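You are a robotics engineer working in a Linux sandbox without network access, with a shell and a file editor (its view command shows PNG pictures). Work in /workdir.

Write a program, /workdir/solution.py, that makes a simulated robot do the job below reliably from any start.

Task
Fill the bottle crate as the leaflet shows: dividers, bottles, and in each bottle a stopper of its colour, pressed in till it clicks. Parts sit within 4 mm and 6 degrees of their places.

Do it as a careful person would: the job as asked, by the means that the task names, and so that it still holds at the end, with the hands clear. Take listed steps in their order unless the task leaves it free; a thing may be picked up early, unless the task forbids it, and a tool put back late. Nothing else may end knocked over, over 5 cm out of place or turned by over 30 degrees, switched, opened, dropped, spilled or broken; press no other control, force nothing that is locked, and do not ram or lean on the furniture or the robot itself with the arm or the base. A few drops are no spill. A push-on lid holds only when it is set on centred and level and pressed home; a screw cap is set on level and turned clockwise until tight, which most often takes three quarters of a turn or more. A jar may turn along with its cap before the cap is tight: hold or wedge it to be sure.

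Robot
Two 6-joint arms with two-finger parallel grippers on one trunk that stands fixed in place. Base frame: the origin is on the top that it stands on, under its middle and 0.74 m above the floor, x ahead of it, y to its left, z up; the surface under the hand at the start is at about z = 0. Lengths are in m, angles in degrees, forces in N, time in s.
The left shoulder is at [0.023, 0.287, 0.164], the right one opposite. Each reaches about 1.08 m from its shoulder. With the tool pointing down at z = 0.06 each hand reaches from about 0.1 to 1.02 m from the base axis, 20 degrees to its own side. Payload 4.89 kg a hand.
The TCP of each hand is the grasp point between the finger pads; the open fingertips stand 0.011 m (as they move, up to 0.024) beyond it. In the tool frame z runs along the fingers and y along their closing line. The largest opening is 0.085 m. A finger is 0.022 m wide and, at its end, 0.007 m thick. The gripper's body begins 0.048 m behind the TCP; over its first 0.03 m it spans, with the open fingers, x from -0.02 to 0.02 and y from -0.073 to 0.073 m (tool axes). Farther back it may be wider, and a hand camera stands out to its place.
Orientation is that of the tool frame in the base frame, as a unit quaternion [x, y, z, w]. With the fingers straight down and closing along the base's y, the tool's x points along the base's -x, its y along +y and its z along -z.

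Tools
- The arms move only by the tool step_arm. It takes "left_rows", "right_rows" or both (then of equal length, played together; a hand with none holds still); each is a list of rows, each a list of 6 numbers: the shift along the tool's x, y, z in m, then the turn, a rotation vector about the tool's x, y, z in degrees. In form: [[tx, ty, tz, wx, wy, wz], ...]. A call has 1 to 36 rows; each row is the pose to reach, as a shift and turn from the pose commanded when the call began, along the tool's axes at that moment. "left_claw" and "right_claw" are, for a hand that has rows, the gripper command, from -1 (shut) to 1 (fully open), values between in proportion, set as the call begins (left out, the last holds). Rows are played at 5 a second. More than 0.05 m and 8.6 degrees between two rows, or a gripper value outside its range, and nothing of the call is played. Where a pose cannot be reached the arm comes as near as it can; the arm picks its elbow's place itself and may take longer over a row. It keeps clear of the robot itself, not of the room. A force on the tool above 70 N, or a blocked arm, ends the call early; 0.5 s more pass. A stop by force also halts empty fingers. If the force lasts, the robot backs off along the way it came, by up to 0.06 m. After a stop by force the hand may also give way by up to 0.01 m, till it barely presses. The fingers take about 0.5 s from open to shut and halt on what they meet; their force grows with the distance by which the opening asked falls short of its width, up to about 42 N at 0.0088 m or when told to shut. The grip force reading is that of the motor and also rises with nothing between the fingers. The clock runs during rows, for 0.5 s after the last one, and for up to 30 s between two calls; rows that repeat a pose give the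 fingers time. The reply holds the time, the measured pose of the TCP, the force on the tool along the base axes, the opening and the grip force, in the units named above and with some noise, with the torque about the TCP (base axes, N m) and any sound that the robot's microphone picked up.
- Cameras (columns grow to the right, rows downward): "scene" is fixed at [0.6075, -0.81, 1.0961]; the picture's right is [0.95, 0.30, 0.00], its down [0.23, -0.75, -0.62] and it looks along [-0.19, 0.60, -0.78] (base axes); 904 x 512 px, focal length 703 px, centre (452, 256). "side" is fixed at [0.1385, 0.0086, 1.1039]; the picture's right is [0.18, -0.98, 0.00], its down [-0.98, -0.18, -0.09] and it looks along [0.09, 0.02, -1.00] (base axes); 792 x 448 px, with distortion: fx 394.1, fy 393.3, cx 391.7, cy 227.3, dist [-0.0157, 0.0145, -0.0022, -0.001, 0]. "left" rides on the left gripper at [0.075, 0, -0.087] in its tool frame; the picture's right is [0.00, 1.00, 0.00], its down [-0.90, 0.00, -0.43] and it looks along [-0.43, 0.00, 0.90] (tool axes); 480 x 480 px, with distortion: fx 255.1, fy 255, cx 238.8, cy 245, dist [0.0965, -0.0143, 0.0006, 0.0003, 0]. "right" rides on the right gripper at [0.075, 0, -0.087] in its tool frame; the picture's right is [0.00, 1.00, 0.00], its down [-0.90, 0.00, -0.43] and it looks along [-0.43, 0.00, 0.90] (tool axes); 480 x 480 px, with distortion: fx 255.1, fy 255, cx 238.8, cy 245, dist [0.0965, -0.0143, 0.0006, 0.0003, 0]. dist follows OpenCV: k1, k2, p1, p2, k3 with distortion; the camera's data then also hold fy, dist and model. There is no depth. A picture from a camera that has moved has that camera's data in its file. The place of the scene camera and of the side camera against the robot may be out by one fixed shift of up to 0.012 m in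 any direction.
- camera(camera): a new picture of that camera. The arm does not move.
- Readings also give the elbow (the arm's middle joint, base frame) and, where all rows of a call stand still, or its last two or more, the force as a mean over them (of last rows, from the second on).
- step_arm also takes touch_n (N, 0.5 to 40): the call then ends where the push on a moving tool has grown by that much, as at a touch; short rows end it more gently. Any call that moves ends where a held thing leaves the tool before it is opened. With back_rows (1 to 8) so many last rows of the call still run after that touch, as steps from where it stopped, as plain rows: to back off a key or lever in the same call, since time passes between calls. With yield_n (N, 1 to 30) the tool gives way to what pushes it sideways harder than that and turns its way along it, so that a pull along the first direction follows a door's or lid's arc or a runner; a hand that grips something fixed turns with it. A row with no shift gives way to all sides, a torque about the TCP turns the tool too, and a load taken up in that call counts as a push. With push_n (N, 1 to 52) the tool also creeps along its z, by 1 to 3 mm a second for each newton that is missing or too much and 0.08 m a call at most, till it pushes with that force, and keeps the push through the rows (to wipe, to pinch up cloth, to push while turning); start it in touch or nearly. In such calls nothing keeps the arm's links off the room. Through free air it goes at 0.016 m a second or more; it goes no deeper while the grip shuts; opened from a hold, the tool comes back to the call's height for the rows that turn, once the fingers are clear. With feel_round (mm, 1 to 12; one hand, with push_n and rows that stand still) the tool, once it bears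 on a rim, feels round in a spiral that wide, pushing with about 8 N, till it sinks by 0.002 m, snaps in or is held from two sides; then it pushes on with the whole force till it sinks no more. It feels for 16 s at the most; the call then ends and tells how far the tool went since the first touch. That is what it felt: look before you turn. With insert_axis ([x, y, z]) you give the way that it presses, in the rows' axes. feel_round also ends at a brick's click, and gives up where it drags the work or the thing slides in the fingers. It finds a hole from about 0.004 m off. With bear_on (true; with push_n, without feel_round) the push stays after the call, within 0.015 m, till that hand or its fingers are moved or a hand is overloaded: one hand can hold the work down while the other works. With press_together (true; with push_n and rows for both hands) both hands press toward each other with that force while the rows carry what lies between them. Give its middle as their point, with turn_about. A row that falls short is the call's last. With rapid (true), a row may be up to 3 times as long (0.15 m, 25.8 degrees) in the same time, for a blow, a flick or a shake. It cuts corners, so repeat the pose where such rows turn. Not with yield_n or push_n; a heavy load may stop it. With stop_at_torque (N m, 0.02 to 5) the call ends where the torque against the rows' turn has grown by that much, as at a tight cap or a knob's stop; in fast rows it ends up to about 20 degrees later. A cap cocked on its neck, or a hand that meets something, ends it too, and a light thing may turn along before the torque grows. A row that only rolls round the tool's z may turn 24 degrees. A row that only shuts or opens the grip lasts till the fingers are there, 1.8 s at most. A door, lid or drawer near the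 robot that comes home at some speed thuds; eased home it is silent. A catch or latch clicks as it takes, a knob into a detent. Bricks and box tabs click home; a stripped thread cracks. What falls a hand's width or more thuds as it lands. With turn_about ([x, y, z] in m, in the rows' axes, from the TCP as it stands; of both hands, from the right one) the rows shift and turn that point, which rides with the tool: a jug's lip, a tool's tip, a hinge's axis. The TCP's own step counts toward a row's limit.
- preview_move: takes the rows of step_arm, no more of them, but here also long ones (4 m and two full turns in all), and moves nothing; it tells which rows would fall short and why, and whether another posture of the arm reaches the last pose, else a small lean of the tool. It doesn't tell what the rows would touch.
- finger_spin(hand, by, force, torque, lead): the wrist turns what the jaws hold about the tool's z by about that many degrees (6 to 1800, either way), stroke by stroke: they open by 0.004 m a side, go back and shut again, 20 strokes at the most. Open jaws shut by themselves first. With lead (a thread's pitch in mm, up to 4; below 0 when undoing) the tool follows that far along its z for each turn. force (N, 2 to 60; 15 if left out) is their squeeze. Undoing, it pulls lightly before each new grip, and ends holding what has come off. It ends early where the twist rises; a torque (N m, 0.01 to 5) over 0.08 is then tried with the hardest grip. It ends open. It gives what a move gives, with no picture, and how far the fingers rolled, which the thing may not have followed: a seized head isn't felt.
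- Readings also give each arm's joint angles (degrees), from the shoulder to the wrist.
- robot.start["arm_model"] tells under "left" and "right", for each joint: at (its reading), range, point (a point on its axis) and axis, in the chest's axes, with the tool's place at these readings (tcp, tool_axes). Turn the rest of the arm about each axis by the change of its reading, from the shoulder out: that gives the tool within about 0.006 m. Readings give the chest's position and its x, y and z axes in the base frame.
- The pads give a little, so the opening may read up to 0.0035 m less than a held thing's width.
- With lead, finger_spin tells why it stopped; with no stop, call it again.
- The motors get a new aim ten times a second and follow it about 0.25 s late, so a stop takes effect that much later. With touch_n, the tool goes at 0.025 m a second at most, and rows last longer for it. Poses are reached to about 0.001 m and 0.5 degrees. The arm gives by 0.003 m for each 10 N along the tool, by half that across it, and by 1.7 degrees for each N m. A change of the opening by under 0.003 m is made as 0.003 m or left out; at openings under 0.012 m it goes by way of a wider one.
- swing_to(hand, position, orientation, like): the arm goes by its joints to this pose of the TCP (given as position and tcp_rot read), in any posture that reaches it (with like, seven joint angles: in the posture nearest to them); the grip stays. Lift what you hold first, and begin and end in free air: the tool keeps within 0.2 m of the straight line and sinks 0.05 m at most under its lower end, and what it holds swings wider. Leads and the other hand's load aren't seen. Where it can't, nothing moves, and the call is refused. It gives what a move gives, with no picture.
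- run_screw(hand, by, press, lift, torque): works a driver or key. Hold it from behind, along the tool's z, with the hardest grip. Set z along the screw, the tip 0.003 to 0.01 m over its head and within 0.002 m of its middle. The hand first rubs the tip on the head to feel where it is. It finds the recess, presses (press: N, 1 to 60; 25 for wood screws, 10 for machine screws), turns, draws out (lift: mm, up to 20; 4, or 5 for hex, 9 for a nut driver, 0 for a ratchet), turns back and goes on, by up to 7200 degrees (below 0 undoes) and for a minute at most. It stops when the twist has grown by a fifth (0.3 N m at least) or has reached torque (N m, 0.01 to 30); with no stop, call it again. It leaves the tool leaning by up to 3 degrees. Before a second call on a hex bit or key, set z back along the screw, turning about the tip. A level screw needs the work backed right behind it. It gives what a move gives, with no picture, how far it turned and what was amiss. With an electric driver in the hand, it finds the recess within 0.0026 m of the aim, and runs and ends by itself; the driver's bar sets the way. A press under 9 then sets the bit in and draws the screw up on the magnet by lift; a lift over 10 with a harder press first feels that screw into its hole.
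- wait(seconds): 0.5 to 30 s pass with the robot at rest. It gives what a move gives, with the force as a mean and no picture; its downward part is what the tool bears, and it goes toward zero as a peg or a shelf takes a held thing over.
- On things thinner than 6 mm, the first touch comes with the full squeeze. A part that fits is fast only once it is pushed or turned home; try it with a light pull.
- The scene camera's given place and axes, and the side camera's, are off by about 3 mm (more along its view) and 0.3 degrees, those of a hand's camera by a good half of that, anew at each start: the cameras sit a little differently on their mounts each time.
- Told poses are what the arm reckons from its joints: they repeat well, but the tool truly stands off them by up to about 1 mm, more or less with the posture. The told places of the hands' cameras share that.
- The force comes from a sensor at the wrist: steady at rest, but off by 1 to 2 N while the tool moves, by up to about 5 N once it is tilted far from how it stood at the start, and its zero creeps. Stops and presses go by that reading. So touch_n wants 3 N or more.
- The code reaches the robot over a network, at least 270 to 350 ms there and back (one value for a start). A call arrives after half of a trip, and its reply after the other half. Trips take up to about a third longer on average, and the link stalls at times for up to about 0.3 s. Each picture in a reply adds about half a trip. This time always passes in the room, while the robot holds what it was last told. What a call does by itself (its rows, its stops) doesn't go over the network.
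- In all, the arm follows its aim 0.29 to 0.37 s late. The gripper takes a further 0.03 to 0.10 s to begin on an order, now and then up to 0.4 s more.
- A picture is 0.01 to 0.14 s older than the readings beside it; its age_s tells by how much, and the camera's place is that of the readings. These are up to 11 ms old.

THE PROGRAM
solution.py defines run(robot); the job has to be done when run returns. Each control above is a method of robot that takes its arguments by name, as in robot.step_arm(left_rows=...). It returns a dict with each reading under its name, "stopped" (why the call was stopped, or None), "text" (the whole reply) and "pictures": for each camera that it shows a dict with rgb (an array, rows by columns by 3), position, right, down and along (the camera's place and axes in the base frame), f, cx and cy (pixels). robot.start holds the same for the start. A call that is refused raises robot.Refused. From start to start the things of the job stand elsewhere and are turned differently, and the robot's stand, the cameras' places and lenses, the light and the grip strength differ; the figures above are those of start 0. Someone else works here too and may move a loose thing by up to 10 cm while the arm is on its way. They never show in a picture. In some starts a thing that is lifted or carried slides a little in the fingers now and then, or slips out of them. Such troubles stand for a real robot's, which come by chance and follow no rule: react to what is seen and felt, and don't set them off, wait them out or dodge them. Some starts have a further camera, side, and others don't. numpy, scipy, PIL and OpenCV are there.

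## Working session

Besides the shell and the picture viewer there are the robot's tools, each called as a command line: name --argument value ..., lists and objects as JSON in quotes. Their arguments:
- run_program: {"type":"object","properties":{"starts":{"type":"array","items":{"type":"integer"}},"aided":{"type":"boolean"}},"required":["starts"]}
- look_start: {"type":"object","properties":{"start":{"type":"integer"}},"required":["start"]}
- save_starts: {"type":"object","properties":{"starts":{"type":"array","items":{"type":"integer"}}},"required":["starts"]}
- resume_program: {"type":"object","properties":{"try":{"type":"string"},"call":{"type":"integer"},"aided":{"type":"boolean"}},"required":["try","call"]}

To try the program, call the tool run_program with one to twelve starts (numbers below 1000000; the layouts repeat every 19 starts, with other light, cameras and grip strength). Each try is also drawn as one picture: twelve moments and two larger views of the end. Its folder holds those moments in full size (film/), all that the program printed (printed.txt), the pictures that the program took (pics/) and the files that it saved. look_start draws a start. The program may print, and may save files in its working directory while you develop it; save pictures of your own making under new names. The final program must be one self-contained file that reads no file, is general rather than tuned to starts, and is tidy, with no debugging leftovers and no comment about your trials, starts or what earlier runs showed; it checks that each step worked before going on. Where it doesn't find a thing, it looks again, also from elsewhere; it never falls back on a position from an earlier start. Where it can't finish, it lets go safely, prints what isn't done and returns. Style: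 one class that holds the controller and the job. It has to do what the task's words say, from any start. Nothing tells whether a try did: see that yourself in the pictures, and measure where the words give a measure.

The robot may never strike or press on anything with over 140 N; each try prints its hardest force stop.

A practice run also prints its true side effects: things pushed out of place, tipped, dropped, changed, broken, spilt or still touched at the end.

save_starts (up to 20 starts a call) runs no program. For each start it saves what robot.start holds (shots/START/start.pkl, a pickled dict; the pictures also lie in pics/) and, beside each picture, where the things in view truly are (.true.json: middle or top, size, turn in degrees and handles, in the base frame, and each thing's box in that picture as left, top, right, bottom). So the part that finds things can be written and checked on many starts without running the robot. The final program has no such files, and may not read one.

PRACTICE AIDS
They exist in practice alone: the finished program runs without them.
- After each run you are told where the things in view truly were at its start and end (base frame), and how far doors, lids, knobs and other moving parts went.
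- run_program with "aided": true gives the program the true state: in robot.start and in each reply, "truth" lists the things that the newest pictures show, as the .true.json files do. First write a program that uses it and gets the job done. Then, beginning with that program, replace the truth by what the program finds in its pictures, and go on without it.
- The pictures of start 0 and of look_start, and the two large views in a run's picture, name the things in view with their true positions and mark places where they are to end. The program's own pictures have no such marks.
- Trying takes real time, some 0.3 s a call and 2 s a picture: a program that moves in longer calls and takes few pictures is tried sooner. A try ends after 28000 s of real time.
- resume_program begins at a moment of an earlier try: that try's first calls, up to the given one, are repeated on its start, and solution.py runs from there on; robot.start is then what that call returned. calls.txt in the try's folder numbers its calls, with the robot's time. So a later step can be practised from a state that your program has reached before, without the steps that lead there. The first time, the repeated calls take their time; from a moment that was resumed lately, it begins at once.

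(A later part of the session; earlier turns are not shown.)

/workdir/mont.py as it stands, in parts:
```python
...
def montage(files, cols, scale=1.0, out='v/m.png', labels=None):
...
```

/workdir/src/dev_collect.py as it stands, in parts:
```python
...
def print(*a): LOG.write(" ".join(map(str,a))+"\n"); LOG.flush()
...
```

```bash
cd /workdir && cat src/10_arm.py
```

```text
    # ------------------------------------------------------------------ kinematics

    def joints_for(self, hand, poses):
        """Joint angles (elbow up) for a stack of tool poses; NaN where out of reach."""
        poses = np.reshape(poses, (-1, 4, 4))
        mirror = self.mirror[hand]
        tool_x, tool_z = poses[:, :3, 0] * mirror, poses[:, :3, 2] * mirror
        wrist = (poses[:, :3, 3] - self.foot[hand]) * mirror - self.WRIST_TO_TCP * tool_z
        with np.errstate(invalid="ignore"):
            pan = (np.arctan2(wrist[:, 1], wrist[:, 0])
                   - np.arcsin(self.WRIST_SIDE / np.hypot(wrist[:, 0], wrist[:, 1])))
            out = np.c_[np.cos(pan), np.sin(pan), 0 * pan]
            side = np.c_[-np.sin(pan), np.cos(pan), 0 * pan]
            link = np.cross(tool_z, side)
            link /= np.linalg.norm(link, axis=1, keepdims=True)
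            end = wrist - self.WRIST_LINK * link
            far, high = np.sum(end * out, 1), end[:, 2] - self.SHOULDER_HEIGHT
            upper, fore = self.UPPER_ARM, self.FOREARM
            elbow = np.arccos((far ** 2 + high ** 2 - upper ** 2 - fore ** 2) / (2 * upper * fore))
            lift = np.arctan2(far, high) - np.arctan2(fore * np.sin(elbow),
                                                      upper + fore * np.cos(elbow))
            bend = lift + elbow - np.arctan2(-link[:, 2], np.sum(link * out, 1))
            swing = np.arccos(np.sum(tool_z * side, 1))
            roll = np.arctan2(np.sum(tool_x * np.cross(link, tool_z), 1), -np.sum(tool_x * link, 1))
            joints = np.degrees(np.c_[pan, lift, elbow, bend, swing, roll])
            low, high = self.joint_range[hand]
            usable = np.all((joints > low + 3) & (joints < high - 3), axis=1)
            usable &= (joints[:, 2] > 12) & (np.abs(joints[:, 4] - 90) < 68)
        joints[~usable] = np.nan
        return joints

    def skeleton(self, hand, joints):
        """Tool poses, and the links as (start, end, radius), for a stack of joint angles."""
        pan, lift, elbow, bend, swing, roll = np.radians(np.reshape(joints, (-1, 6))).T[..., None]
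        mirror, up = self.mirror[hand], np.array([0, 0, 1.0])
        out = np.c_[np.cos(pan), np.sin(pan), 0 * pan] * mirror
        side = np.c_[-np.sin(pan), np.cos(pan), 0 * pan] * mirror
        foot = self.foot[hand] + 0 * out
        shoulder = foot + self.SHOULDER_HEIGHT * up
        knee = shoulder + self.UPPER_ARM * (np.sin(lift) * out + np.cos(lift) * up)
        end = knee + self.FOREARM * (np.sin(lift + elbow) * out + np.cos(lift + elbow) * up)
        pitch = lift + elbow - bend
        link = np.cos(pitch) * out - np.sin(pitch) * up
        below = -np.sin(pitch) * out - np.cos(pitch) * up
        tool_z = np.sin(swing) * below + np.cos(swing) * side
        across = np.sin(swing) * side - np.cos(swing) * below
        tool_x = np.sin(roll) * across - np.cos(roll) * link
        corner = end + self.WRIST_SIDE * side
        wrist = corner + self.WRIST_LINK * link
        poses = np.tile(np.eye(4), (len(out), 1, 1))
        poses[:, :3] = np.stack([tool_x, np.cross(tool_z, tool_x), tool_z,
                                 wrist + self.WRIST_TO_TCP * tool_z], axis=2)
        links = [(foot + 0.03 * up, shoulder, 0.068),
                 (shoulder, shoulder + 0.158 * side, 0.062),
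                 (shoulder + 0.138 * side, knee + 0.138 * side, 0.055),
                 (knee + 0.02 * side, knee + 0.15 * side, 0.064),
                 (knee + 0.007 * side, end + 0.007 * side, 0.046),
                 (end - 0.015 * side, corner, 0.047),
                 (corner - 0.02 * link, wrist, 0.047),
                 (wrist - 0.02 * tool_z, wrist + 0.1 * tool_z, 0.045)]
        return poses, links

    def measured(self, hand):
        frame = self.pose(self.state[hand + "_position"])
        frame[:3, :3] = Rotation.from_quat(self.state[hand + "_tcp_rot"]).as_matrix()
        return frame

    def joints(self, hand):
        return np.delete(self.state[hand + "_joint angles"], 2).astype(float)

    def opening(self, hand):
        return self.state[hand + "_gripper_width"]

    @staticmethod
    def fingertip(opening):
        """How far the fingertips stand beyond the TCP at this opening."""
        return 0.024 - 0.057 * (1 - np.sqrt(1 - ((opening / 2 - 0.005) / 0.057) ** 2))

    # ------------------------------------------------------------------ clearance

    @classmethod
    def gripper_spheres(cls, opening):
        """The gripper with its camera as rows of x, y, z and radius, in the tool frame."""
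        tip, half = cls.fingertip(opening), opening / 2
        spheres = [(0, 0, z, 0.04) for z in (-0.105, -0.135)]
        spheres += [(0, y, -0.071, 0.024) for y in (-0.02, 0, 0.02)]
        spheres += [(0.08, y, -0.094, 0.021) for y in (-0.012, 0.012)]
        spheres += [(-0.044, y, z, 0.02) for y in (-0.015, 0.015) for z in (-0.087, -0.108)]
        for s in (-1, 1):
            spheres += [(x, s * (half + r), tip - z, r) for x in (-0.0075, 0, 0.0075)
                        for z, r in ((0.0035, 0.004), (0.011, 0.0048), (0.02, 0.006), (0.03, 0.007))]
            spheres += [(x, s * (half + y), tip - 0.046, 0.012)
                        for x in (-0.008, 0.008) for y in (0.008, 0.021)]
            spheres += [(0, s * (half / 2 + 0.035), tip / 2 - 0.058, 0.02),
                        (0, s * 0.053, -0.085, 0.02)]
        return np.array(spheres)

    def part_spheres(self, thing):
        """A part as spheres in its own frame."""
        if thing.kind == "bottle":
            return np.array([(0, 0, z, 0.025) for z in (0.025, 0.05, 0.07, 0.09)]
                            + [(x, y, 0.008, 0.008) for x in (-0.012, 0.012) for y in (-0.012, 0.012)]
                            + [(0, 0, 0.137, 0.016)])
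        if thing.kind == "stopper":
            return np.array([(0, 0, 0.009, 0.009), (0, 0, 0.02, 0.015)])
        return np.array([(x, 0, z, 0.004) for x in np.linspace(-0.06, 0.06, 7)
                         for z in (0.004, 0.032, 0.06)])

    def solids_of(self, thing):
        """A thing as rounded boxes: (frame, half sizes, radius)."""
        def box(size):
            return [(thing.pose @ self.pose((0, 0, size[2] / 2)), size / 2, 0)]

        def rod(low, high, radius):
            return thing.pose @ self.pose((0, 0, (low + high) / 2)), (0, 0, (high - low) / 2), radius

        if thing.kind == "bottle":
            return [rod(0.015, 0.09, 0.026), rod(0.11, 0.144, 0.016)]
        if thing.kind == "stopper":
            return [rod(0.009, 0.015, 0.009),
                    (thing.pose @ self.pose((0, 0, 0.022)), (0.005, 0.005, 0), 0.0105)]
        if thing.kind == "leaflet":
            length, depth, height = self.LEAFLET
            slope = self.pose((0, 0, height / 2), 90, -np.degrees(np.arctan2(height, depth)))
            return [(thing.pose @ slope, (np.hypot(depth, height) / 2, length / 2, 0), 0.004),
                    (thing.pose @ self.pose((0, depth / 4, 0.06)), (length / 2, depth / 4, 0.06), 0)]
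        return box({"crate": self.CRATE, "divider": self.DIVIDER,
                    "rack": self.RACK, "block": self.BLOCK}[thing.kind])

    def fixed_solids(self):
        """The mast between the two arms: its foot, its plate and its leaning rod."""
        return [(self.pose((0, 0, 0.02)), (0.02, 0.02, 0.03), 0.035),
                (self.pose((-0.02, 0, 0.1)), (0.092, 0.03, 0.017), 0.003),
                (self.pose((-0.107, 0, 0.55), 0, -13.4), (0, 0, 0.47), 0.025)]

    def arm_spheres(self, hand, joints, opening, load=None):
        """Spheres that cover the links and those that cover gripper and load, and the links."""
        poses, links = self.skeleton(hand, joints)
        body = []
        for start, end, radius in links[1:]:
            count = int(np.linalg.norm(end[0] - start[0]) / 0.045) + 2
            centres = np.linspace(start, end, count, axis=1)
            body.append(np.dstack([centres, np.full(centres.shape[:2], radius + 0.002)]))
        local = self.gripper_spheres(opening)
        if load is not None:
            carried = self.part_spheres(load.thing)
            local = np.r_[local, np.c_[self.apply(load.grip, carried[:, :3]), carried[:, 3]]]
        centres = local[:, :3] @ poses[:, :3, :3].transpose(0, 2, 1) + poses[:, None, :3, 3]
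        tool = np.dstack([centres, np.broadcast_to(local[:, 3], centres.shape[:2])])
        return np.concatenate(body, axis=1), tool, links

    def arm_extent(self, hand):
        body, tool, _ = self.arm_spheres(hand, self.joints(hand), self.opening(hand))
        spheres = np.r_[body[0], tool[0]]
        return np.max(spheres[:, :2] + spheres[:, 3:], axis=0)

    @staticmethod
    def gap_to_link(spheres, start, end, radius):
        along = (end - start)[:, None]
        rel = spheres[..., :3] - start[:, None]
        share = np.clip(np.sum(rel * along, -1) / np.sum(along ** 2, -1), 0, 1)
        gaps = np.linalg.norm(rel - share[..., None] * along, axis=-1) - spheres[..., 3]
        return gaps.min(axis=1) - radius

    def clearance(self, hand, joints, opening=None, load=None, ignore=(), other=True):
        """The smallest gap to anything, for a stack of joint angles; -1 where out of reach.

        other: True for the other arm as it stands, its joint angles, or None to leave it out.
        """
        joints = np.reshape(joints, (-1, 6))
        result = np.full(len(joints), -1.0)
        usable = ~np.isnan(joints[:, 0])
        if not usable.any():
            return result
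        opening = self.opening(hand) if opening is None else opening
        body, tool, links = self.arm_spheres(hand, joints[usable], opening, load)
        spheres = np.concatenate([body, tool], axis=1)
        centres, radii = spheres[..., :3], spheres[..., 3]
        gaps = [np.min(self.walls - centres[..., :2] - radii[..., None], axis=(1, 2)),
                np.min(centres[..., 2] - radii, axis=1) + 0.008]
        solids = self.fixed_solids()
        for thing in self.things:
            if not any(thing is t for t in (*ignore, load and load.thing)):
                solids += self.solids_of(thing)
        for frame, half, radius in solids:
            outside = np.maximum(np.abs((centres - frame[:3, 3]) @ frame[:3, :3]) - half, 0)
            distance = np.sqrt(np.einsum("ijk,ijk->ij", outside, outside))
            gaps.append(np.min(distance - radii, axis=1) - radius)
        front = np.concatenate([body[:, -8:], tool], axis=1)
        gaps += [self.gap_to_link(front, *link) - 0.02 for link in links[:3]]
        gaps += [self.gap_to_link(tool, *link) - 0.004 for link in links[4:6]]
        if other is not None:
            second = self.other(hand)
            angles = self.joints(second) if other is True else other
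            frames, far_links = self.skeleton(second, angles)
            tcp, axis = frames[:, :3, 3], frames[:, :3, 2]
            far_links.append((tcp - 0.03 * axis, tcp - 0.09 * axis, 0.1))
            gaps += [self.gap_to_link(spheres, *link) - 0.012 for link in far_links]
        result[usable] = np.min(gaps, axis=0)
        return result

    def other(self, hand):
        return self.HANDS[1 - self.HANDS.index(hand)]

    # ------------------------------------------------------------------ paths

    @staticmethod
    def joint_line(start, end, step=2.0):
        span = np.max(np.abs(end - start) * [1, 1, 1, 0.5, 0.5, 0.25])
        return np.linspace(start, end, int(span / step) + 2)

    def find_path(self, hand, start, goal, **scene):
        """Corners of a free path in joint space, or None. A bottle stays upright on it."""
        load = scene.get("load")
        ends = self.clearance(hand, [start, goal], **scene)
        if ends[1] < 0:
            return None
        needs = np.minimum(ends - 0.002, 0.02)

        def free(a, b):
            line = self.joint_line(a, b)
            poses = self.skeleton(hand, line)[0]
            if load is not None and load.thing.kind == "bottle":
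                tilts = self.tilt_of(poses @ load.grip)
                if tilts.max() > max(10, tilts[0] + 1, tilts[-1] + 1):
                    return False
            away = np.linalg.norm(poses[:, None, :3, 3] - tips, axis=2)
            wanted = np.minimum(0.02, np.min(needs + 0.1 * np.maximum(away - 0.03, 0), axis=1))
            return np.all(self.clearance(hand, line, **scene) >= wanted)

        first, last = self.skeleton(hand, [start, goal])[0]
        tips = np.array([first[:3, 3], last[:3, 3]])
        if free(start, goal):
            return [start, goal]
        for height in np.arange(max(tips[:, 2]), 0.5, 0.035):
            a, b = self.joints_for(hand, [self.raised(p, height - p[2, 3]) for p in (first, last)])
            if not np.isnan(a + b).any() and free(a, b) and free(start, a) and free(b, goal):
                return [start, a, b, goal]
        trees = [[[start]], [[goal]]]
        for _ in range(250):
            via = self.random_posture(hand, start, goal)
            if self.clearance(hand, via, **scene)[0] < 0.02:
                continue
            joined = []
            for tree in trees:
                nearest = sorted(tree, key=lambda path: np.abs(path[-1] - via)[:3].sum())[:2]
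                branch = next((path for path in [tree[0]] + nearest[:len(tree) - 1]
                               if free(path[-1], via)), None)
                if branch is not None:
                    tree.append(branch + [via])
                    joined.append(branch)
            if len(joined) == 2:
                return joined[0] + [via] + joined[1][::-1]
        return None

    def random_posture(self, hand, start, goal):
        """A posture near the two given ones, with the wrist set between theirs."""
        share = self.random.uniform()
        near = start if share < 0.25 else goal if share > 0.75 else (start + goal) / 2
        via = near + self.random.normal(size=6) * [20, 15, 20, 0, 0, 40] * self.random.uniform(0.2, 1.3)
        low, high = self.joint_range[hand]
        via = np.clip(via, low + 12, high - 12)
        via[3] += via[1] + via[2] - near[1] - near[2]
        return via

    # ------------------------------------------------------------------ moving

    def play(self, hand, poses, opening=None, **options):
        """Moves the tool through the poses, one a row. Returns why it stopped, or None."""
        for first in range(0, len(poses), 36):
            part = poses[first:first + 36]
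            call = {hand + "_rows": [self.offset(self.aim[hand], p).tolist() for p in part]}
            if opening is not None:
                call[hand + "_claw"] = float(np.clip(2 * opening / self.FULL_OPENING - 1, -1, 1))
            self.state = self.robot.step_arm(**call, **options)
            stopped = self.state["stopped"]
            self.aim[hand] = self.measured(hand) if stopped or "push_n" in options else part[-1]
            if stopped:
                break
        if self.held[hand] and opening is None:
            self.check_hold(hand)
        return stopped

    def check_hold(self, hand):
        load = self.held[hand]
        if self.opening(hand) < load.width * 0.6:
            self.held[hand] = None
            raise RuntimeError(f"the {load.thing.kind} slipped out of the fingers")

    def move(self, hand, goal, stride=0.025, **options):
        """A straight move that starts and ends gently."""
        offset = self.offset(self.aim[hand], goal)
        count = int(1.5 * max(np.linalg.norm(offset[:3]) / stride, np.linalg.norm(offset[3:]) / 8)) + 1
        t = np.arange(1, count + 1) / count
        return self.play(hand, self.between(self.aim[hand], goal, t * t * (3 - 2 * t)), **options)

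    def follow(self, hand, path, opening=None):
        """Plays a path that is given by its corners in joint space."""
        stride = 0.03 if self.held[hand] else 0.045
        poses = []
        for start, end in zip(path, path[1:]):
            fine = self.skeleton(hand, np.linspace(start, end, 121))[0]
            shift = np.linalg.norm(np.diff(fine[:, :3, 3], axis=0), axis=1)
            turn = Rotation.from_matrix(fine[:-1, :3, :3].transpose(0, 2, 1) @ fine[1:, :3, :3])
            rows = np.r_[0, np.cumsum(np.maximum(shift / stride, np.degrees(turn.magnitude()) / 7.5))]
            if rows[-1] > 0.01:
                pace = np.r_[0.35, 0.7, np.ones(max(int(np.ceil(rows[-1] - 2.1)), 0)), 0.7, 0.35]
                shares = np.interp(np.cumsum(pace) / pace.sum(), rows / rows[-1], np.linspace(0, 1, 121))
                poses += list(self.skeleton(hand, start + shares[:, None] * (end - start))[0])
        if not poses:
            return
        stopped = self.play(hand, poses, opening)
        if stopped or np.linalg.norm(self.measured(hand)[:3, 3] - poses[-1][:3, 3]) > 0.006:
            self.aim[hand] = self.measured(hand)
            raise RuntimeError(f"the {hand} arm did not get where it was sent: {stopped}")

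    def travel(self, hand, goal, opening=None, ignore=()):
        """Takes the tool to a pose on a free path; the other arm makes room if it has to."""
        target = self.joints_for(hand, goal)[0]
        scene = dict(opening=max(opening or 0, self.opening(hand)), load=self.held[hand], ignore=ignore)
        self.make_room(hand, target, **scene)
        path = self.find_path(hand, self.posture(hand), target, **scene)
        if path is None:
            path = self.find_path(hand, self.posture(hand), target, other=None, **scene)
            if path is not None:
                lines = [self.joint_line(a, b, 6) for a, b in zip(path, path[1:])]
                self.make_room(hand, np.concatenate(lines), **scene)
                path = self.find_path(hand, self.posture(hand), target, **scene)
        if path is None:
            raise RuntimeError(f"no free path for the {hand} arm")
        self.follow(hand, path, opening)

    def posture(self, hand):
        """The joint angles of the pose last commanded."""
        joints = self.joints_for(hand, self.aim[hand])[0]
        return self.joints(hand) if np.isnan(joints[0]) else joints

    def rest_postures(self, hand):
        """Postures with the hand high up, those nearest to the present one first."""
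        now = self.posture(hand)
        postures = np.array([(pan, lift, elbow, lift + elbow, 90, roll)
                             for pan in range(-150, 121, 15)
                             for lift, elbow in ((0, 85), (-20, 100), (-12, 70), (15, 45), (-38, 105))
                             for roll in (np.clip(now[5], -150, 150),)], float)
        order = np.argsort(np.abs(postures - now)[:, :3] @ [1, 0.5, 0.25])
        return postures[order]

    def room_for(self, hand, joints, **scene):
        """A path for the other arm that clears these postures: [] if none is needed, else None."""
        second = self.other(hand)
        alone = self.clearance(hand, joints, other=None, **scene)

        def lack(other):
            return np.max(np.minimum(alone, 0.025) - self.clearance(hand, joints, other=other, **scene))

        if lack(True) <= 0:
            return []
        postures = self.rest_postures(second)
        postures = postures[self.clearance(second, postures) > 0.015]
        lacks = np.array([lack(posture) for posture in postures])
        for index in np.argsort(np.ceil(np.maximum(lacks, 0) / 0.005), kind="stable")[:4]:
            if lacks[index] >= lack(True):
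                break
            if self.clearance(hand, joints, other=postures[index], **scene).min() > 0:
                path = self.find_path(second, self.posture(second), postures[index])
                if path is not None:
                    return path
        return [] if self.clearance(hand, joints, **scene).min() > 0 else None

    def make_room(self, hand, joints, **scene):
        path = self.room_for(hand, joints, **scene)
        if path:
            self.follow(self.other(hand), path)
```

```bash
cd /workdir && cat src/dev_collect.py; cat cam.py mont.py lay.py
```

```text
import pickle, time
LOG=open("log.txt","w")
def print(*a): LOG.write(" ".join(map(str,a))+"\n"); LOG.flush()
def run(robot):
    c=CrateFiller(robot)
    shots=[]; T={}
    def note(r):
        for t in r['truth']: T[(t['name'],round(t['centre'][0],2),round(t['centre'][1],2))]=t
        c.things=[]
        for t in T.values():
            k=t['name'].split()[-1]; P=c.pose([*t['centre'][:2],0],t['yaw'])
            if k=='divider': P[2,3]=0.012
            c.things.append(SimpleNamespace(kind=k,pose=P,name=t['name']))
            if k=='crate': c.walls=np.array([0.79,t['centre'][1]+0.66])
    def snap(h,tag):
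        r=robot.camera(camera=h); note(r)
        shots.append(dict(tag=tag,hand=h,pic=r['pictures'][h],state={k:v for k,v in c.state.items() if k not in('pictures','truth','arm_model')},truth=r['truth']))
    c.walls=np.maximum(c.walls,[0.79,0.55]); note(robot.start)
    def best(hands,poses,ignore=(),opening=0.085):
        for h in hands:
            q=c.joints_for(h,poses); cl=c.clearance(h,q,opening,other=None,ignore=ignore)
            cost=np.nan_to_num(np.abs(q-c.posture(h))@[0,0,0,0,0,0.001])+np.arange(len(poses))*0.003-10*np.minimum(cl,0.025)
            cost[cl<0.008]=1e9
            for i in np.argsort(cost)[:3]:
                if cost[i]<1e9 and c.room_for(h,q[i],opening=opening) is not None: return h,poses[i]
        return None,None
    for h in c.HANDS:
        p=c.aim[h][:3,3].copy(); q=c.posture(h).copy()
        pan=q[0]
        goal=np.array([pan,-5,80,0,90,q[5]]); 
        P=c.skeleton(h,np.array([pan,-12,92,80,90,q[5]]))[0][0]
        P=c.tool_pose(P[:3,3],0,20)
        try:
            c.travel(h,P); snap(h,'first')
        except RuntimeError as e: print('first',h,e)
    cy=[t for t in c.things if t.kind=='crate']; cy=cy[0].pose[1,3] if cy else 0
    for h,x,y,lean in [('left',0.55,cy+0.3,15),('left',0.3,cy+0.2,20),('left',0.45,cy,20),('right',0.58,cy-0.35,15),('right',0.33,cy-0.38,20),('right',0.33,cy-0.12,20)]:
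        h,P=best([h,c.other(h)],[c.tool_pose([x+dx,y,0.34],yaw,lean) for dx in (0,0.05,0.1) for yaw in (0,20,-20)])
        if P is None: print('no survey pose',x,y); continue
        try:
            c.travel(h,P); snap(h,'survey')
        except RuntimeError as e: print('survey',h,e)
    for t in list(c.things):
        if t.kind not in ('bottle','stopper','crate','divider'): continue
        z={'bottle':0.215,'stopper':0.09,'crate':0.17,'divider':0.15}[t.kind]
        hands=['left','right'] if t.kind=='bottle' else ['right','left']
        yaws=[c.yaw_of(t.pose)] if t.kind=='divider' else [0,15,-15,30,-30,45,-45,60,-60,90,-90,120,-120,150,-150,180]
        t0=time.process_time()
        h,P=best(hands,[c.tool_pose([*t.pose[:2,3],z],yaw,lean) for lean in (0,-20,20) for yaw in yaws],opening=0.06)
        if P is None: print('no pose for',t.name,t.pose[:2,3]); continue
        try:
            c.travel(h,P,opening=0.06); snap(h,t.name)
            print(t.name,t.pose[:2,3],h,np.round(c.joints(h)),'err',np.round(c.offset(P,c.measured(h))*[1e3,1e3,1e3,1,1,1],1),'cpu %.1f'%(time.process_time()-t0))
        except RuntimeError as e: print('FAIL',t.name,t.pose[:2,3],h,e,np.round(c.joints(h)),np.round(c.joints_for(h,P)),np.round(c.joints(c.other(h))),c.state['text'].split('\n')[-1])
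    pickle.dump(dict(shots=shots,start={k:v for k,v in robot.start.items()}),open('shots.pkl','wb'))
    print('done',c.state['t'])
import numpy as np, cv2, pickle, json
def proj(p,P):
    P=np.asarray(P,float); R=np.array([p['right'],p['down'],p['along']],float)
    c=(P-np.array(p['position']))@R.T
    z=np.maximum(c[...,2],1e-6); x=c[...,0]/z; y=c[...,1]/z
    k=p.get('dist',np.zeros(5)); r2=np.minimum(x*x+y*y,3)
    g=1+k[0]*r2+k[1]*r2**2+k[4]*r2**3
    xd=x*g+2*k[2]*x*y+k[3]*(r2+2*x*x); yd=y*g+k[2]*(r2+2*y*y)+2*k[3]*x*y
    return np.stack([p['f']*xd+p['cx'],p.get('fy',p['f'])*yd+p['cy']],-1)
def ray(p,uv):
    K=np.array([[p['f'],0,p['cx']],[0,p.get('fy',p['f']),p['cy']],[0,0,1]])
    n=cv2.undistortPoints(np.array(uv,float).reshape(-1,1,2),K,np.array(p.get('dist',np.zeros(5)),float)).reshape(-1,2)
    return np.c_[n,np.ones(len(n))]@np.array([p['right'],p['down'],p['along']])
def hit(p,uv,z):
    d=ray(p,uv); o=np.array(p['position']); return o+d*((z-o[2])/d[:,2])[:,None]
def rect(p,o,u,v,w,h,res):
    a,b=np.meshgrid((np.arange(int(w/res))+.5)*res-w/2,(np.arange(int(h/res))+.5)*res-h/2)
    P=np.array(o)+a[...,None]*np.array(u)+b[...,None]*np.array(v)
    m=proj(p,P).astype(np.float32)
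    return cv2.remap(p['rgb'],m[...,0],m[...,1],cv2.INTER_CUBIC)[...,::-1].copy()
def load(f):
    d=pickle.load(open(f,'rb')); return list(d['pictures'].values())[0],d
import sys, cv2, numpy as np
def montage(files, cols, scale=1.0, out='v/m.png', labels=None):
    ims=[cv2.imread(f) if isinstance(f,str) else f for f in files]
    ims=[cv2.resize(i,None,fx=scale,fy=scale,interpolation=cv2.INTER_AREA if scale<1 else cv2.INTER_CUBIC) for i in ims]
    h=max(i.shape[0] for i in ims); w=max(i.shape[1] for i in ims)
    rows=(len(ims)+cols-1)//cols
    M=np.zeros((rows*h,cols*w,3),np.uint8)
    for k,i in enumerate(ims):
        i=i.copy()
        lab = labels[k] if labels else (files[k] if isinstance(files[k],str) else str(k))
        cv2.putText(i,str(lab)[-40:],(4,14),cv2.FONT_HERSHEY_SIMPLEX,0.45,(0,255,255),1,cv2.LINE_AA)
        M[(k//cols)*h:(k//cols)*h+i.shape[0],(k%cols)*w:(k%cols)*w+i.shape[1]]=i
    cv2.imwrite(out,M)
if __name__=='__main__':
    montage(sys.argv[4:],int(sys.argv[2]),float(sys.argv[3]),sys.argv[1])
import json,glob,pickle,sys
def truth(s):
    T={}
    for f in glob.glob(f'shots/{s}/pics/*.true.json'):
        for t in json.load(open(f))['things']:
            T[(t['name'],tuple(t['centre']))]=t
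    return sorted(T.values(),key=lambda t:(t['name'].split()[-1],t['name']))
if __name__=='__main__':
  for s in map(int,sys.argv[1:]):
    d=pickle.load(open(f'shots/{s}/start.pkl','rb'))
    print('==',s,'L',d['left_position'],'R',d['right_position'],'chest',d['chest position'], 'hand f',d['pictures']['left']['f'],d['pictures']['left']['rgb'].shape)
    print('   '+'; '.join(f"{''.join(w[:3] for w in t['name'].split() if w!='liqueur')} {t['centre'][0]:.3f},{t['centre'][1]:.3f}"+(f" y{t['yaw']:.0f}" if 'bottle' not in t['name'] and ('stopper' not in t['name'] or t['tilt']) else '')+(f" T{t['tilt']}" if t['tilt'] else '') for t in truth(s)))
```

View /workdir/start0/pics/000_scene.png

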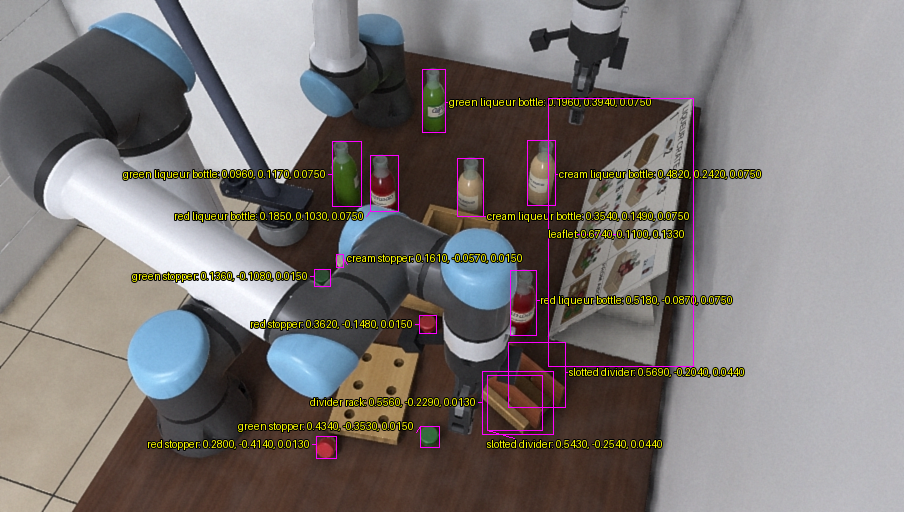

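```bash
cd /workdir && python3 lay.py $(seq 0 18) | sed 's/  */ /g'
```

```text
== 0 L [0.5419, 0.1457, 0.3492] R [0.5112, -0.3808, 0.2582] chest [-0.0002, 0.0001, 0.164] hand f 255.1 (480, 480, 3)
 crebot 0.354,0.149; crebot 0.482,0.242; grebot 0.096,0.117; grebot 0.196,0.394; redbot 0.185,0.103; redbot 0.518,-0.087; slodiv 0.569,-0.204 y-28; slodiv 0.543,-0.254 y-28; lea 0.674,0.110 y-90; divrac 0.556,-0.229 y-28; cresto 0.161,-0.057; cresto 0.157,-0.165; gresto 0.434,-0.353; gresto 0.136,-0.108; redsto 0.362,-0.148; redsto 0.280,-0.414 y177 T62
== 1 L [0.5566, 0.2555, 0.314] R [0.6531, -0.282, 0.2722] chest [-0.0, 0.0001, 0.1639] hand f 255.1 (480, 480, 3)
 crebot 0.208,-0.076; crebot 0.235,0.330; grebot 0.324,0.290; grebot 0.217,0.147; redbot 0.419,0.319; redbot 0.178,0.382; slodiv 0.523,-0.112 y-5; slodiv 0.519,-0.168 y-5; lea 0.636,0.218 y-85; divrac 0.521,-0.140 y-5; cresto 0.385,-0.059; cresto 0.520,-0.259; gresto 0.099,-0.113; gresto 0.486,0.109; redsto 0.213,0.021; redsto 0.609,-0.033
== 2 L [0.6656, 0.2853, 0.2816] R [0.5785, -0.1672, 0.3455] chest [0.0001, -0.0002, 0.1639] hand f 255.1 (480, 480, 3)
 stoblo 0.340,-0.206; crebot 0.201,0.105; crebot 0.423,0.243; grebot 0.176,0.220; grebot 0.469,0.358; redbot 0.209,0.356; slodiv 0.532,-0.090 y-2; slodiv 0.531,-0.146 y-2; lea 0.674,0.210 y-90; divrac 0.531,-0.118 y-2; cresto 0.199,0.011; cresto 0.095,-0.129; gresto 0.430,-0.250 y106 T62; gresto 0.266,-0.065; redsto 0.614,-0.216; redsto 0.483,-0.036
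== 3 L [0.4678, 0.0799, 0.3419] R [0.5776, -0.4392, 0.322] chest [-0.0002, 0.0001, 0.164] hand f 255.1 (480, 480, 3)
 crebot 0.332,0.193; crebot 0.398,0.319; grebot 0.218,0.110; grebot 0.207,0.300; redbot 0.188,-0.002; redbot 0.500,0.101; botcra 0.360,-0.010; slodiv 0.415,-0.205 y9; slodiv 0.424,-0.261 y9; lea 0.648,0.143 y-91; cresto 0.337,-0.333; cresto 0.385,-0.478; gresto 0.200,-0.388; gresto 0.483,-0.109; redsto 0.342,-0.185 y-169 T180; redsto 0.155,-0.069
== 4 L [0.518, 0.215, 0.3627] R [0.5966, -0.3509, 0.2906] chest [0.0002, -0.0, 0.1639] hand f 255.1 (480, 480, 3)
 crebot 0.269,0.092; crebot 0.259,0.324; grebot 0.167,0.063; grebot 0.389,0.149; redbot 0.192,0.194; redbot 0.438,0.023; slodiv 0.528,-0.208 y-31; slodiv 0.499,-0.255 y-31; lea 0.619,0.125 y-89; divrac 0.514,-0.232 y-31; cresto 0.016,-0.124; cresto 0.476,-0.050; gresto 0.374,-0.238; gresto 0.149,-0.325; redsto 0.123,-0.059; redsto 0.405,-0.375
== 5 L [0.2047, 0.789, 0.2679] R [0.3862, 0.0422, 0.3659] chest [-0.0, -0.0002, 0.164] hand f 255.1 (480, 480, 3)
 stoblo 0.314,-0.085; crebot 0.364,0.390; crebot 0.354,0.579; grebot 0.327,0.483; grebot 0.446,0.547; redbot 0.505,0.426; redbot 0.207,0.612; botcra 0.360,0.190; slodiv 0.486,-0.009 y-11; slodiv 0.476,-0.064 y-11; divrac 0.481,-0.036 y-11; cresto 0.196,-0.125; gresto 0.484,0.121; gresto 0.350,0.041; redsto 0.483,-0.167; redsto 0.236,0.202
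== 6 L [0.5316, 0.1792, 0.353] R [0.501, -0.2534, 0.2909] chest [0.0, 0.0001, 0.1639] hand f 255.1 (480, 480, 3)
 crebot 0.451,0.023; crebot 0.364,0.107; grebot 0.218,0.279; grebot 0.155,-0.034; redbot 0.257,0.200; redbot 0.425,0.304; slodiv 0.469,-0.242 y-1; slodiv 0.468,-0.298 y-1; lea 0.608,0.127 y-88; divrac 0.468,-0.270 y-1; cresto 0.218,-0.504; cresto 0.460,-0.051; gresto 0.084,-0.182; gresto 0.364,-0.325; redsto 0.399,-0.396; redsto 0.111,-0.278
== 7 L [0.56, 0.0397, 0.316] R [0.5081, -0.4905, 0.2665] chest [-0.0001, -0.0, 0.1639] hand f 255.1 (480, 480, 3)
 crebot 0.378,0.211; crebot 0.098,0.083; grebot 0.495,0.024; grebot 0.263,0.260; redbot 0.185,0.053; redbot 0.412,0.052; slodiv 0.487,-0.328 y-17; slodiv 0.470,-0.382 y-17; lea 0.661,0.035 y-94; divrac 0.478,-0.355 y-17; cresto 0.459,-0.457; cresto 0.485,-0.201; gresto 0.155,-0.138; gresto 0.265,-0.256; redsto 0.336,-0.250; redsto 0.447,-0.257
== 8 L [0.4635, 0.1027, 0.3639] R [0.5634, -0.3707, 0.3521] chest [0.0002, 0.0001, 0.164] hand f 255.1 (480, 480, 3)
 crebot 0.225,0.370; crebot 0.288,0.224; grebot 0.213,0.149; grebot 0.424,0.494; redbot 0.521,0.171; redbot 0.501,-0.101; botcra 0.360,-0.010; slodiv 0.498,-0.195 y-2; slodiv 0.496,-0.251 y-2; lea 0.661,0.143 y-90; cresto 0.226,-0.397; cresto 0.138,-0.233; gresto 0.048,-0.192; gresto 0.250,-0.143; redsto 0.534,-0.320; redsto 0.191,-0.091
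== 9 L [0.5108, 0.2313, 0.3674] R [0.6878, -0.3283, 0.272] chest [-0.0, 0.0, 0.1641] hand f 255.1 (480, 480, 3)
 crebot 0.162,-0.150; crebot 0.458,0.362; grebot 0.424,0.170; grebot 0.191,-0.043; redbot 0.267,0.269; redbot 0.434,0.248; slodiv 0.563,-0.182 y29; slodiv 0.590,-0.231 y29; lea 0.631,0.190 y-86; divrac 0.576,-0.207 y29; cresto 0.404,-0.161; cresto 0.282,-0.160; gresto 0.552,-0.106; gresto 0.199,-0.218; redsto 0.489,-0.329; redsto 0.112,-0.309
== 10 L [0.6399, 0.0987, 0.2824] R [0.575, -0.55, 0.2852] chest [-0.0001, 0.0, 0.164] hand f 255.1 (480, 480, 3)
 crebot 0.229,-0.024; crebot 0.382,0.252; grebot 0.254,0.332; grebot 0.337,0.056; redbot 0.228,0.247; redbot 0.499,0.069; slodiv 0.563,-0.244 y13; slodiv 0.576,-0.298 y13; lea 0.658,0.058 y-87; divrac 0.570,-0.271 y13; cresto 0.449,-0.283; cresto 0.210,-0.387; gresto 0.328,-0.531; gresto 0.229,-0.197; redsto 0.462,-0.376; redsto 0.485,-0.053
== 11 L [0.5354, 0.169, 0.3201] R [0.5947, -0.4765, 0.2731] chest [0.0001, -0.0001, 0.1639] hand f 255.1 (480, 480, 3)
 crebot 0.446,0.284; crebot 0.513,0.066; grebot 0.255,0.250; grebot 0.381,0.383; redbot 0.143,0.134; redbot 0.359,0.197; slodiv 0.565,-0.188 y-12; slodiv 0.554,-0.243 y-12; lea 0.673,0.106 y-91; divrac 0.560,-0.215 y-12; cresto 0.203,-0.070; cresto 0.444,-0.207; gresto 0.189,-0.337; gresto 0.554,-0.364; redsto 0.182,-0.162; redsto 0.490,-0.417
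== 12 L [0.5245, 0.1991, 0.3508] R [0.5813, -0.2913, 0.3226] chest [-0.0, -0.0001, 0.164] hand f 255.1 (480, 480, 3)
 crebot 0.197,0.047; crebot 0.497,0.161; grebot 0.385,0.380; grebot 0.320,0.159; redbot 0.374,0.245; redbot 0.524,-0.124; slodiv 0.505,-0.197 y0; slodiv 0.505,-0.253 y0; lea 0.668,0.140 y-88; divrac 0.505,-0.225 y0; cresto 0.215,-0.035; cresto 0.649,-0.242; gresto 0.225,-0.120; gresto 0.147,-0.338; redsto 0.121,-0.158; redsto 0.551,-0.318
== 13 L [0.5117, 0.2294, 0.3109] R [0.5624, -0.2601, 0.3409] chest [-0.0, -0.0, 0.1639] hand f 255.1 (480, 480, 3)
 crebot 0.190,0.062; crebot 0.127,0.176; grebot 0.403,0.143; grebot 0.486,0.428; redbot 0.246,0.343; redbot 0.497,0.219; slodiv 0.565,-0.182 y8; slodiv 0.573,-0.238 y8; lea 0.655,0.116 y-92; divrac 0.569,-0.210 y8; cresto 0.443,-0.418; cresto 0.222,-0.070; gresto 0.116,-0.127; gresto 0.393,-0.165; redsto 0.474,-0.286; redsto 0.264,-0.177 y-110 T62
== 14 L [0.5597, 0.0433, 0.3086] R [0.5757, -0.4886, 0.2806] chest [0.0002, 0.0, 0.1643] hand f 255.1 (480, 480, 3)
 crebot 0.217,-0.040; crebot 0.460,0.140; grebot 0.476,-0.016; grebot 0.158,0.139; redbot 0.338,0.164; redbot 0.454,0.253; slodiv 0.505,-0.247 y0; slodiv 0.505,-0.303 y0; lea 0.644,0.025 y-91; divrac 0.505,-0.275 y0; cresto 0.129,-0.304; cresto 0.478,-0.407; gresto 0.722,-0.227; gresto 0.202,-0.223; redsto 0.396,-0.211; redsto 0.403,-0.357
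== 15 L [0.6061, 0.1945, 0.298] R [0.5932, -0.3, 0.2803] chest [0.0001, 0.0001, 0.1639] hand f 255.1 (480, 480, 3)
 crebot 0.240,-0.007; crebot 0.232,0.269; grebot 0.423,0.046; grebot 0.192,-0.095; redbot 0.366,0.175; redbot 0.452,0.210; slodiv 0.594,-0.219 y-11; slodiv 0.584,-0.274 y-11; lea 0.636,0.071 y-88; divrac 0.589,-0.246 y-11; cresto 0.468,-0.479; cresto 0.482,-0.269; gresto 0.494,-0.077; gresto 0.163,-0.341; redsto 0.419,-0.337; redsto 0.226,-0.209
== 16 L [0.5266, 0.1941, 0.3287] R [0.5493, -0.3452, 0.283] chest [-0.0001, -0.0001, 0.1641] hand f 255.1 (480, 480, 3)
 crebot 0.229,0.034; crebot 0.436,0.270; grebot 0.523,0.374; grebot 0.127,0.080; redbot 0.411,0.376; redbot 0.495,0.112; slodiv 0.468,-0.188 y-14; slodiv 0.454,-0.242 y-14; lea 0.658,0.096 y-91; divrac 0.461,-0.215 y-14; cresto 0.324,-0.161; cresto 0.440,-0.440; gresto 0.412,-0.334; gresto 0.589,-0.178; redsto 0.198,-0.064; redsto 0.119,-0.251
== 17 L [0.5478, 0.4086, 0.3181] R [0.3874, -0.0037, 0.3604] chest [-0.0002, -0.0001, 0.1637] hand f 255.1 (480, 480, 3)
 crebot 0.185,0.179; crebot 0.424,0.271; grebot 0.433,0.546; grebot 0.214,0.314; redbot 0.381,0.434; redbot 0.472,0.372; botcra 0.360,0.090; slodiv 0.480,-0.128 y3; slodiv 0.483,-0.184 y3; lea 0.648,0.177 y-96; cresto 0.298,-0.317; cresto 0.469,0.016; gresto 0.217,-0.061; gresto 0.150,-0.245; redsto 0.190,-0.140; redsto 0.089,-0.243
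== 18 L [0.4741, 0.029, 0.2934] R [0.5097, -0.408, 0.3048] chest [-0.0, 0.0002, 0.164] hand f 255.1 (480, 480, 3)
 crebot 0.505,-0.045; crebot 0.345,0.142; grebot 0.482,-0.164; grebot 0.222,0.070; redbot 0.435,0.309; redbot 0.459,0.057; botcra 0.360,-0.110; slodiv 0.522,-0.279 y-8; slodiv 0.513,-0.334 y-8; lea 0.667,0.028 y-90; divrac 0.517,-0.307 y-8; cresto 0.656,-0.304; cresto 0.206,-0.044; gresto 0.440,-0.449; redsto 0.387,-0.526; redsto 0.185,-0.244
```

```bash
cd /workdir && cat > data.py <<'EOF'
import pickle,glob,re,numpy as np,cv2
def runs():
    out={}
    for f in sorted(glob.glob('runs/00[57]_start*/shots.pkl')):
        out[int(re.search(r'start(\d+)',f).group(1))]=f
    return dict(sorted(out.items()))
def load(s): return pickle.load(open(runs()[s],'rb'))
def alltruth(d):
    T={}
    for r in [d['start']]+d['shots']:
        for t in r['truth']: T[(t['name'],round(t['centre'][0],2),round(t['centre'][1],2))]=t
    return list(T.values())
def bgr(p): return np.ascontiguousarray(p['rgb'][...,::-1])
EOF
python3 - <<'EOF'
import sys; sys.path.insert(0,'/workdir')
from data import *; from mont import montage
ims=[];labs=[]
for s in runs():
    d=load(s)
    sv=[x for x in d['shots'] if x['tag'] in('first','survey')]
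    for k in (2,-2):
        ims.append(bgr(sv[k]['pic'])); labs.append(f"{s} {sv[k]['hand']}")
print(len(ims)); 
montage(ims[:12],4,0.85,'v/m.png',labs[:12]); montage(ims[12:],5,0.7,'v/m2.png',labs[12:])
d=load(0); p=d['shots'][0]['pic']; print({k:(v if k!='rgb' else v.shape) for k,v in p.items()}); print(d['shots'][3]['truth'][:3])
EOF
```

```text
26
{'position': array([0.3659, 0.1836, 0.5144]), 'right': array([0.0018, 1.    , 0.002 ]), 'down': array([ 0.9956, -0.002 ,  0.0938]), 'along': array([ 0.0938,  0.0019, -0.9956]), 'f': 255.1, 'cx': 238.8, 'cy': 245.0, 'fy': 255.0, 'dist': array([ 0.0965, -0.0143,  0.0006,  0.0003,  0.    ]), 'model': 'radial', 'age_s': 0.036, 'rgb': (480, 480, 3)}
[{'name': 'slotted divider', 'centre': [0.569, -0.204, 0.044], 'size': [0.127, 0.006, 0.064], 'yaw': -28.0, 'tilt': 0, 'foot_top_z': [0.012, 0.076]}, {'name': 'slotted divider', 'centre': [0.543, -0.254, 0.044], 'size': [0.127, 0.006, 0.064], 'yaw': -28.0, 'tilt': 0, 'foot_top_z': [0.012, 0.076]}, {'name': 'cream liqueur bottle', 'centre': [0.354, 0.149, 0.075], 'size': [0.05, 0.05, 0.15], 'yaw': -31.0, 'tilt': 0, 'foot_top_z': [0.0, 0.15]}]
```

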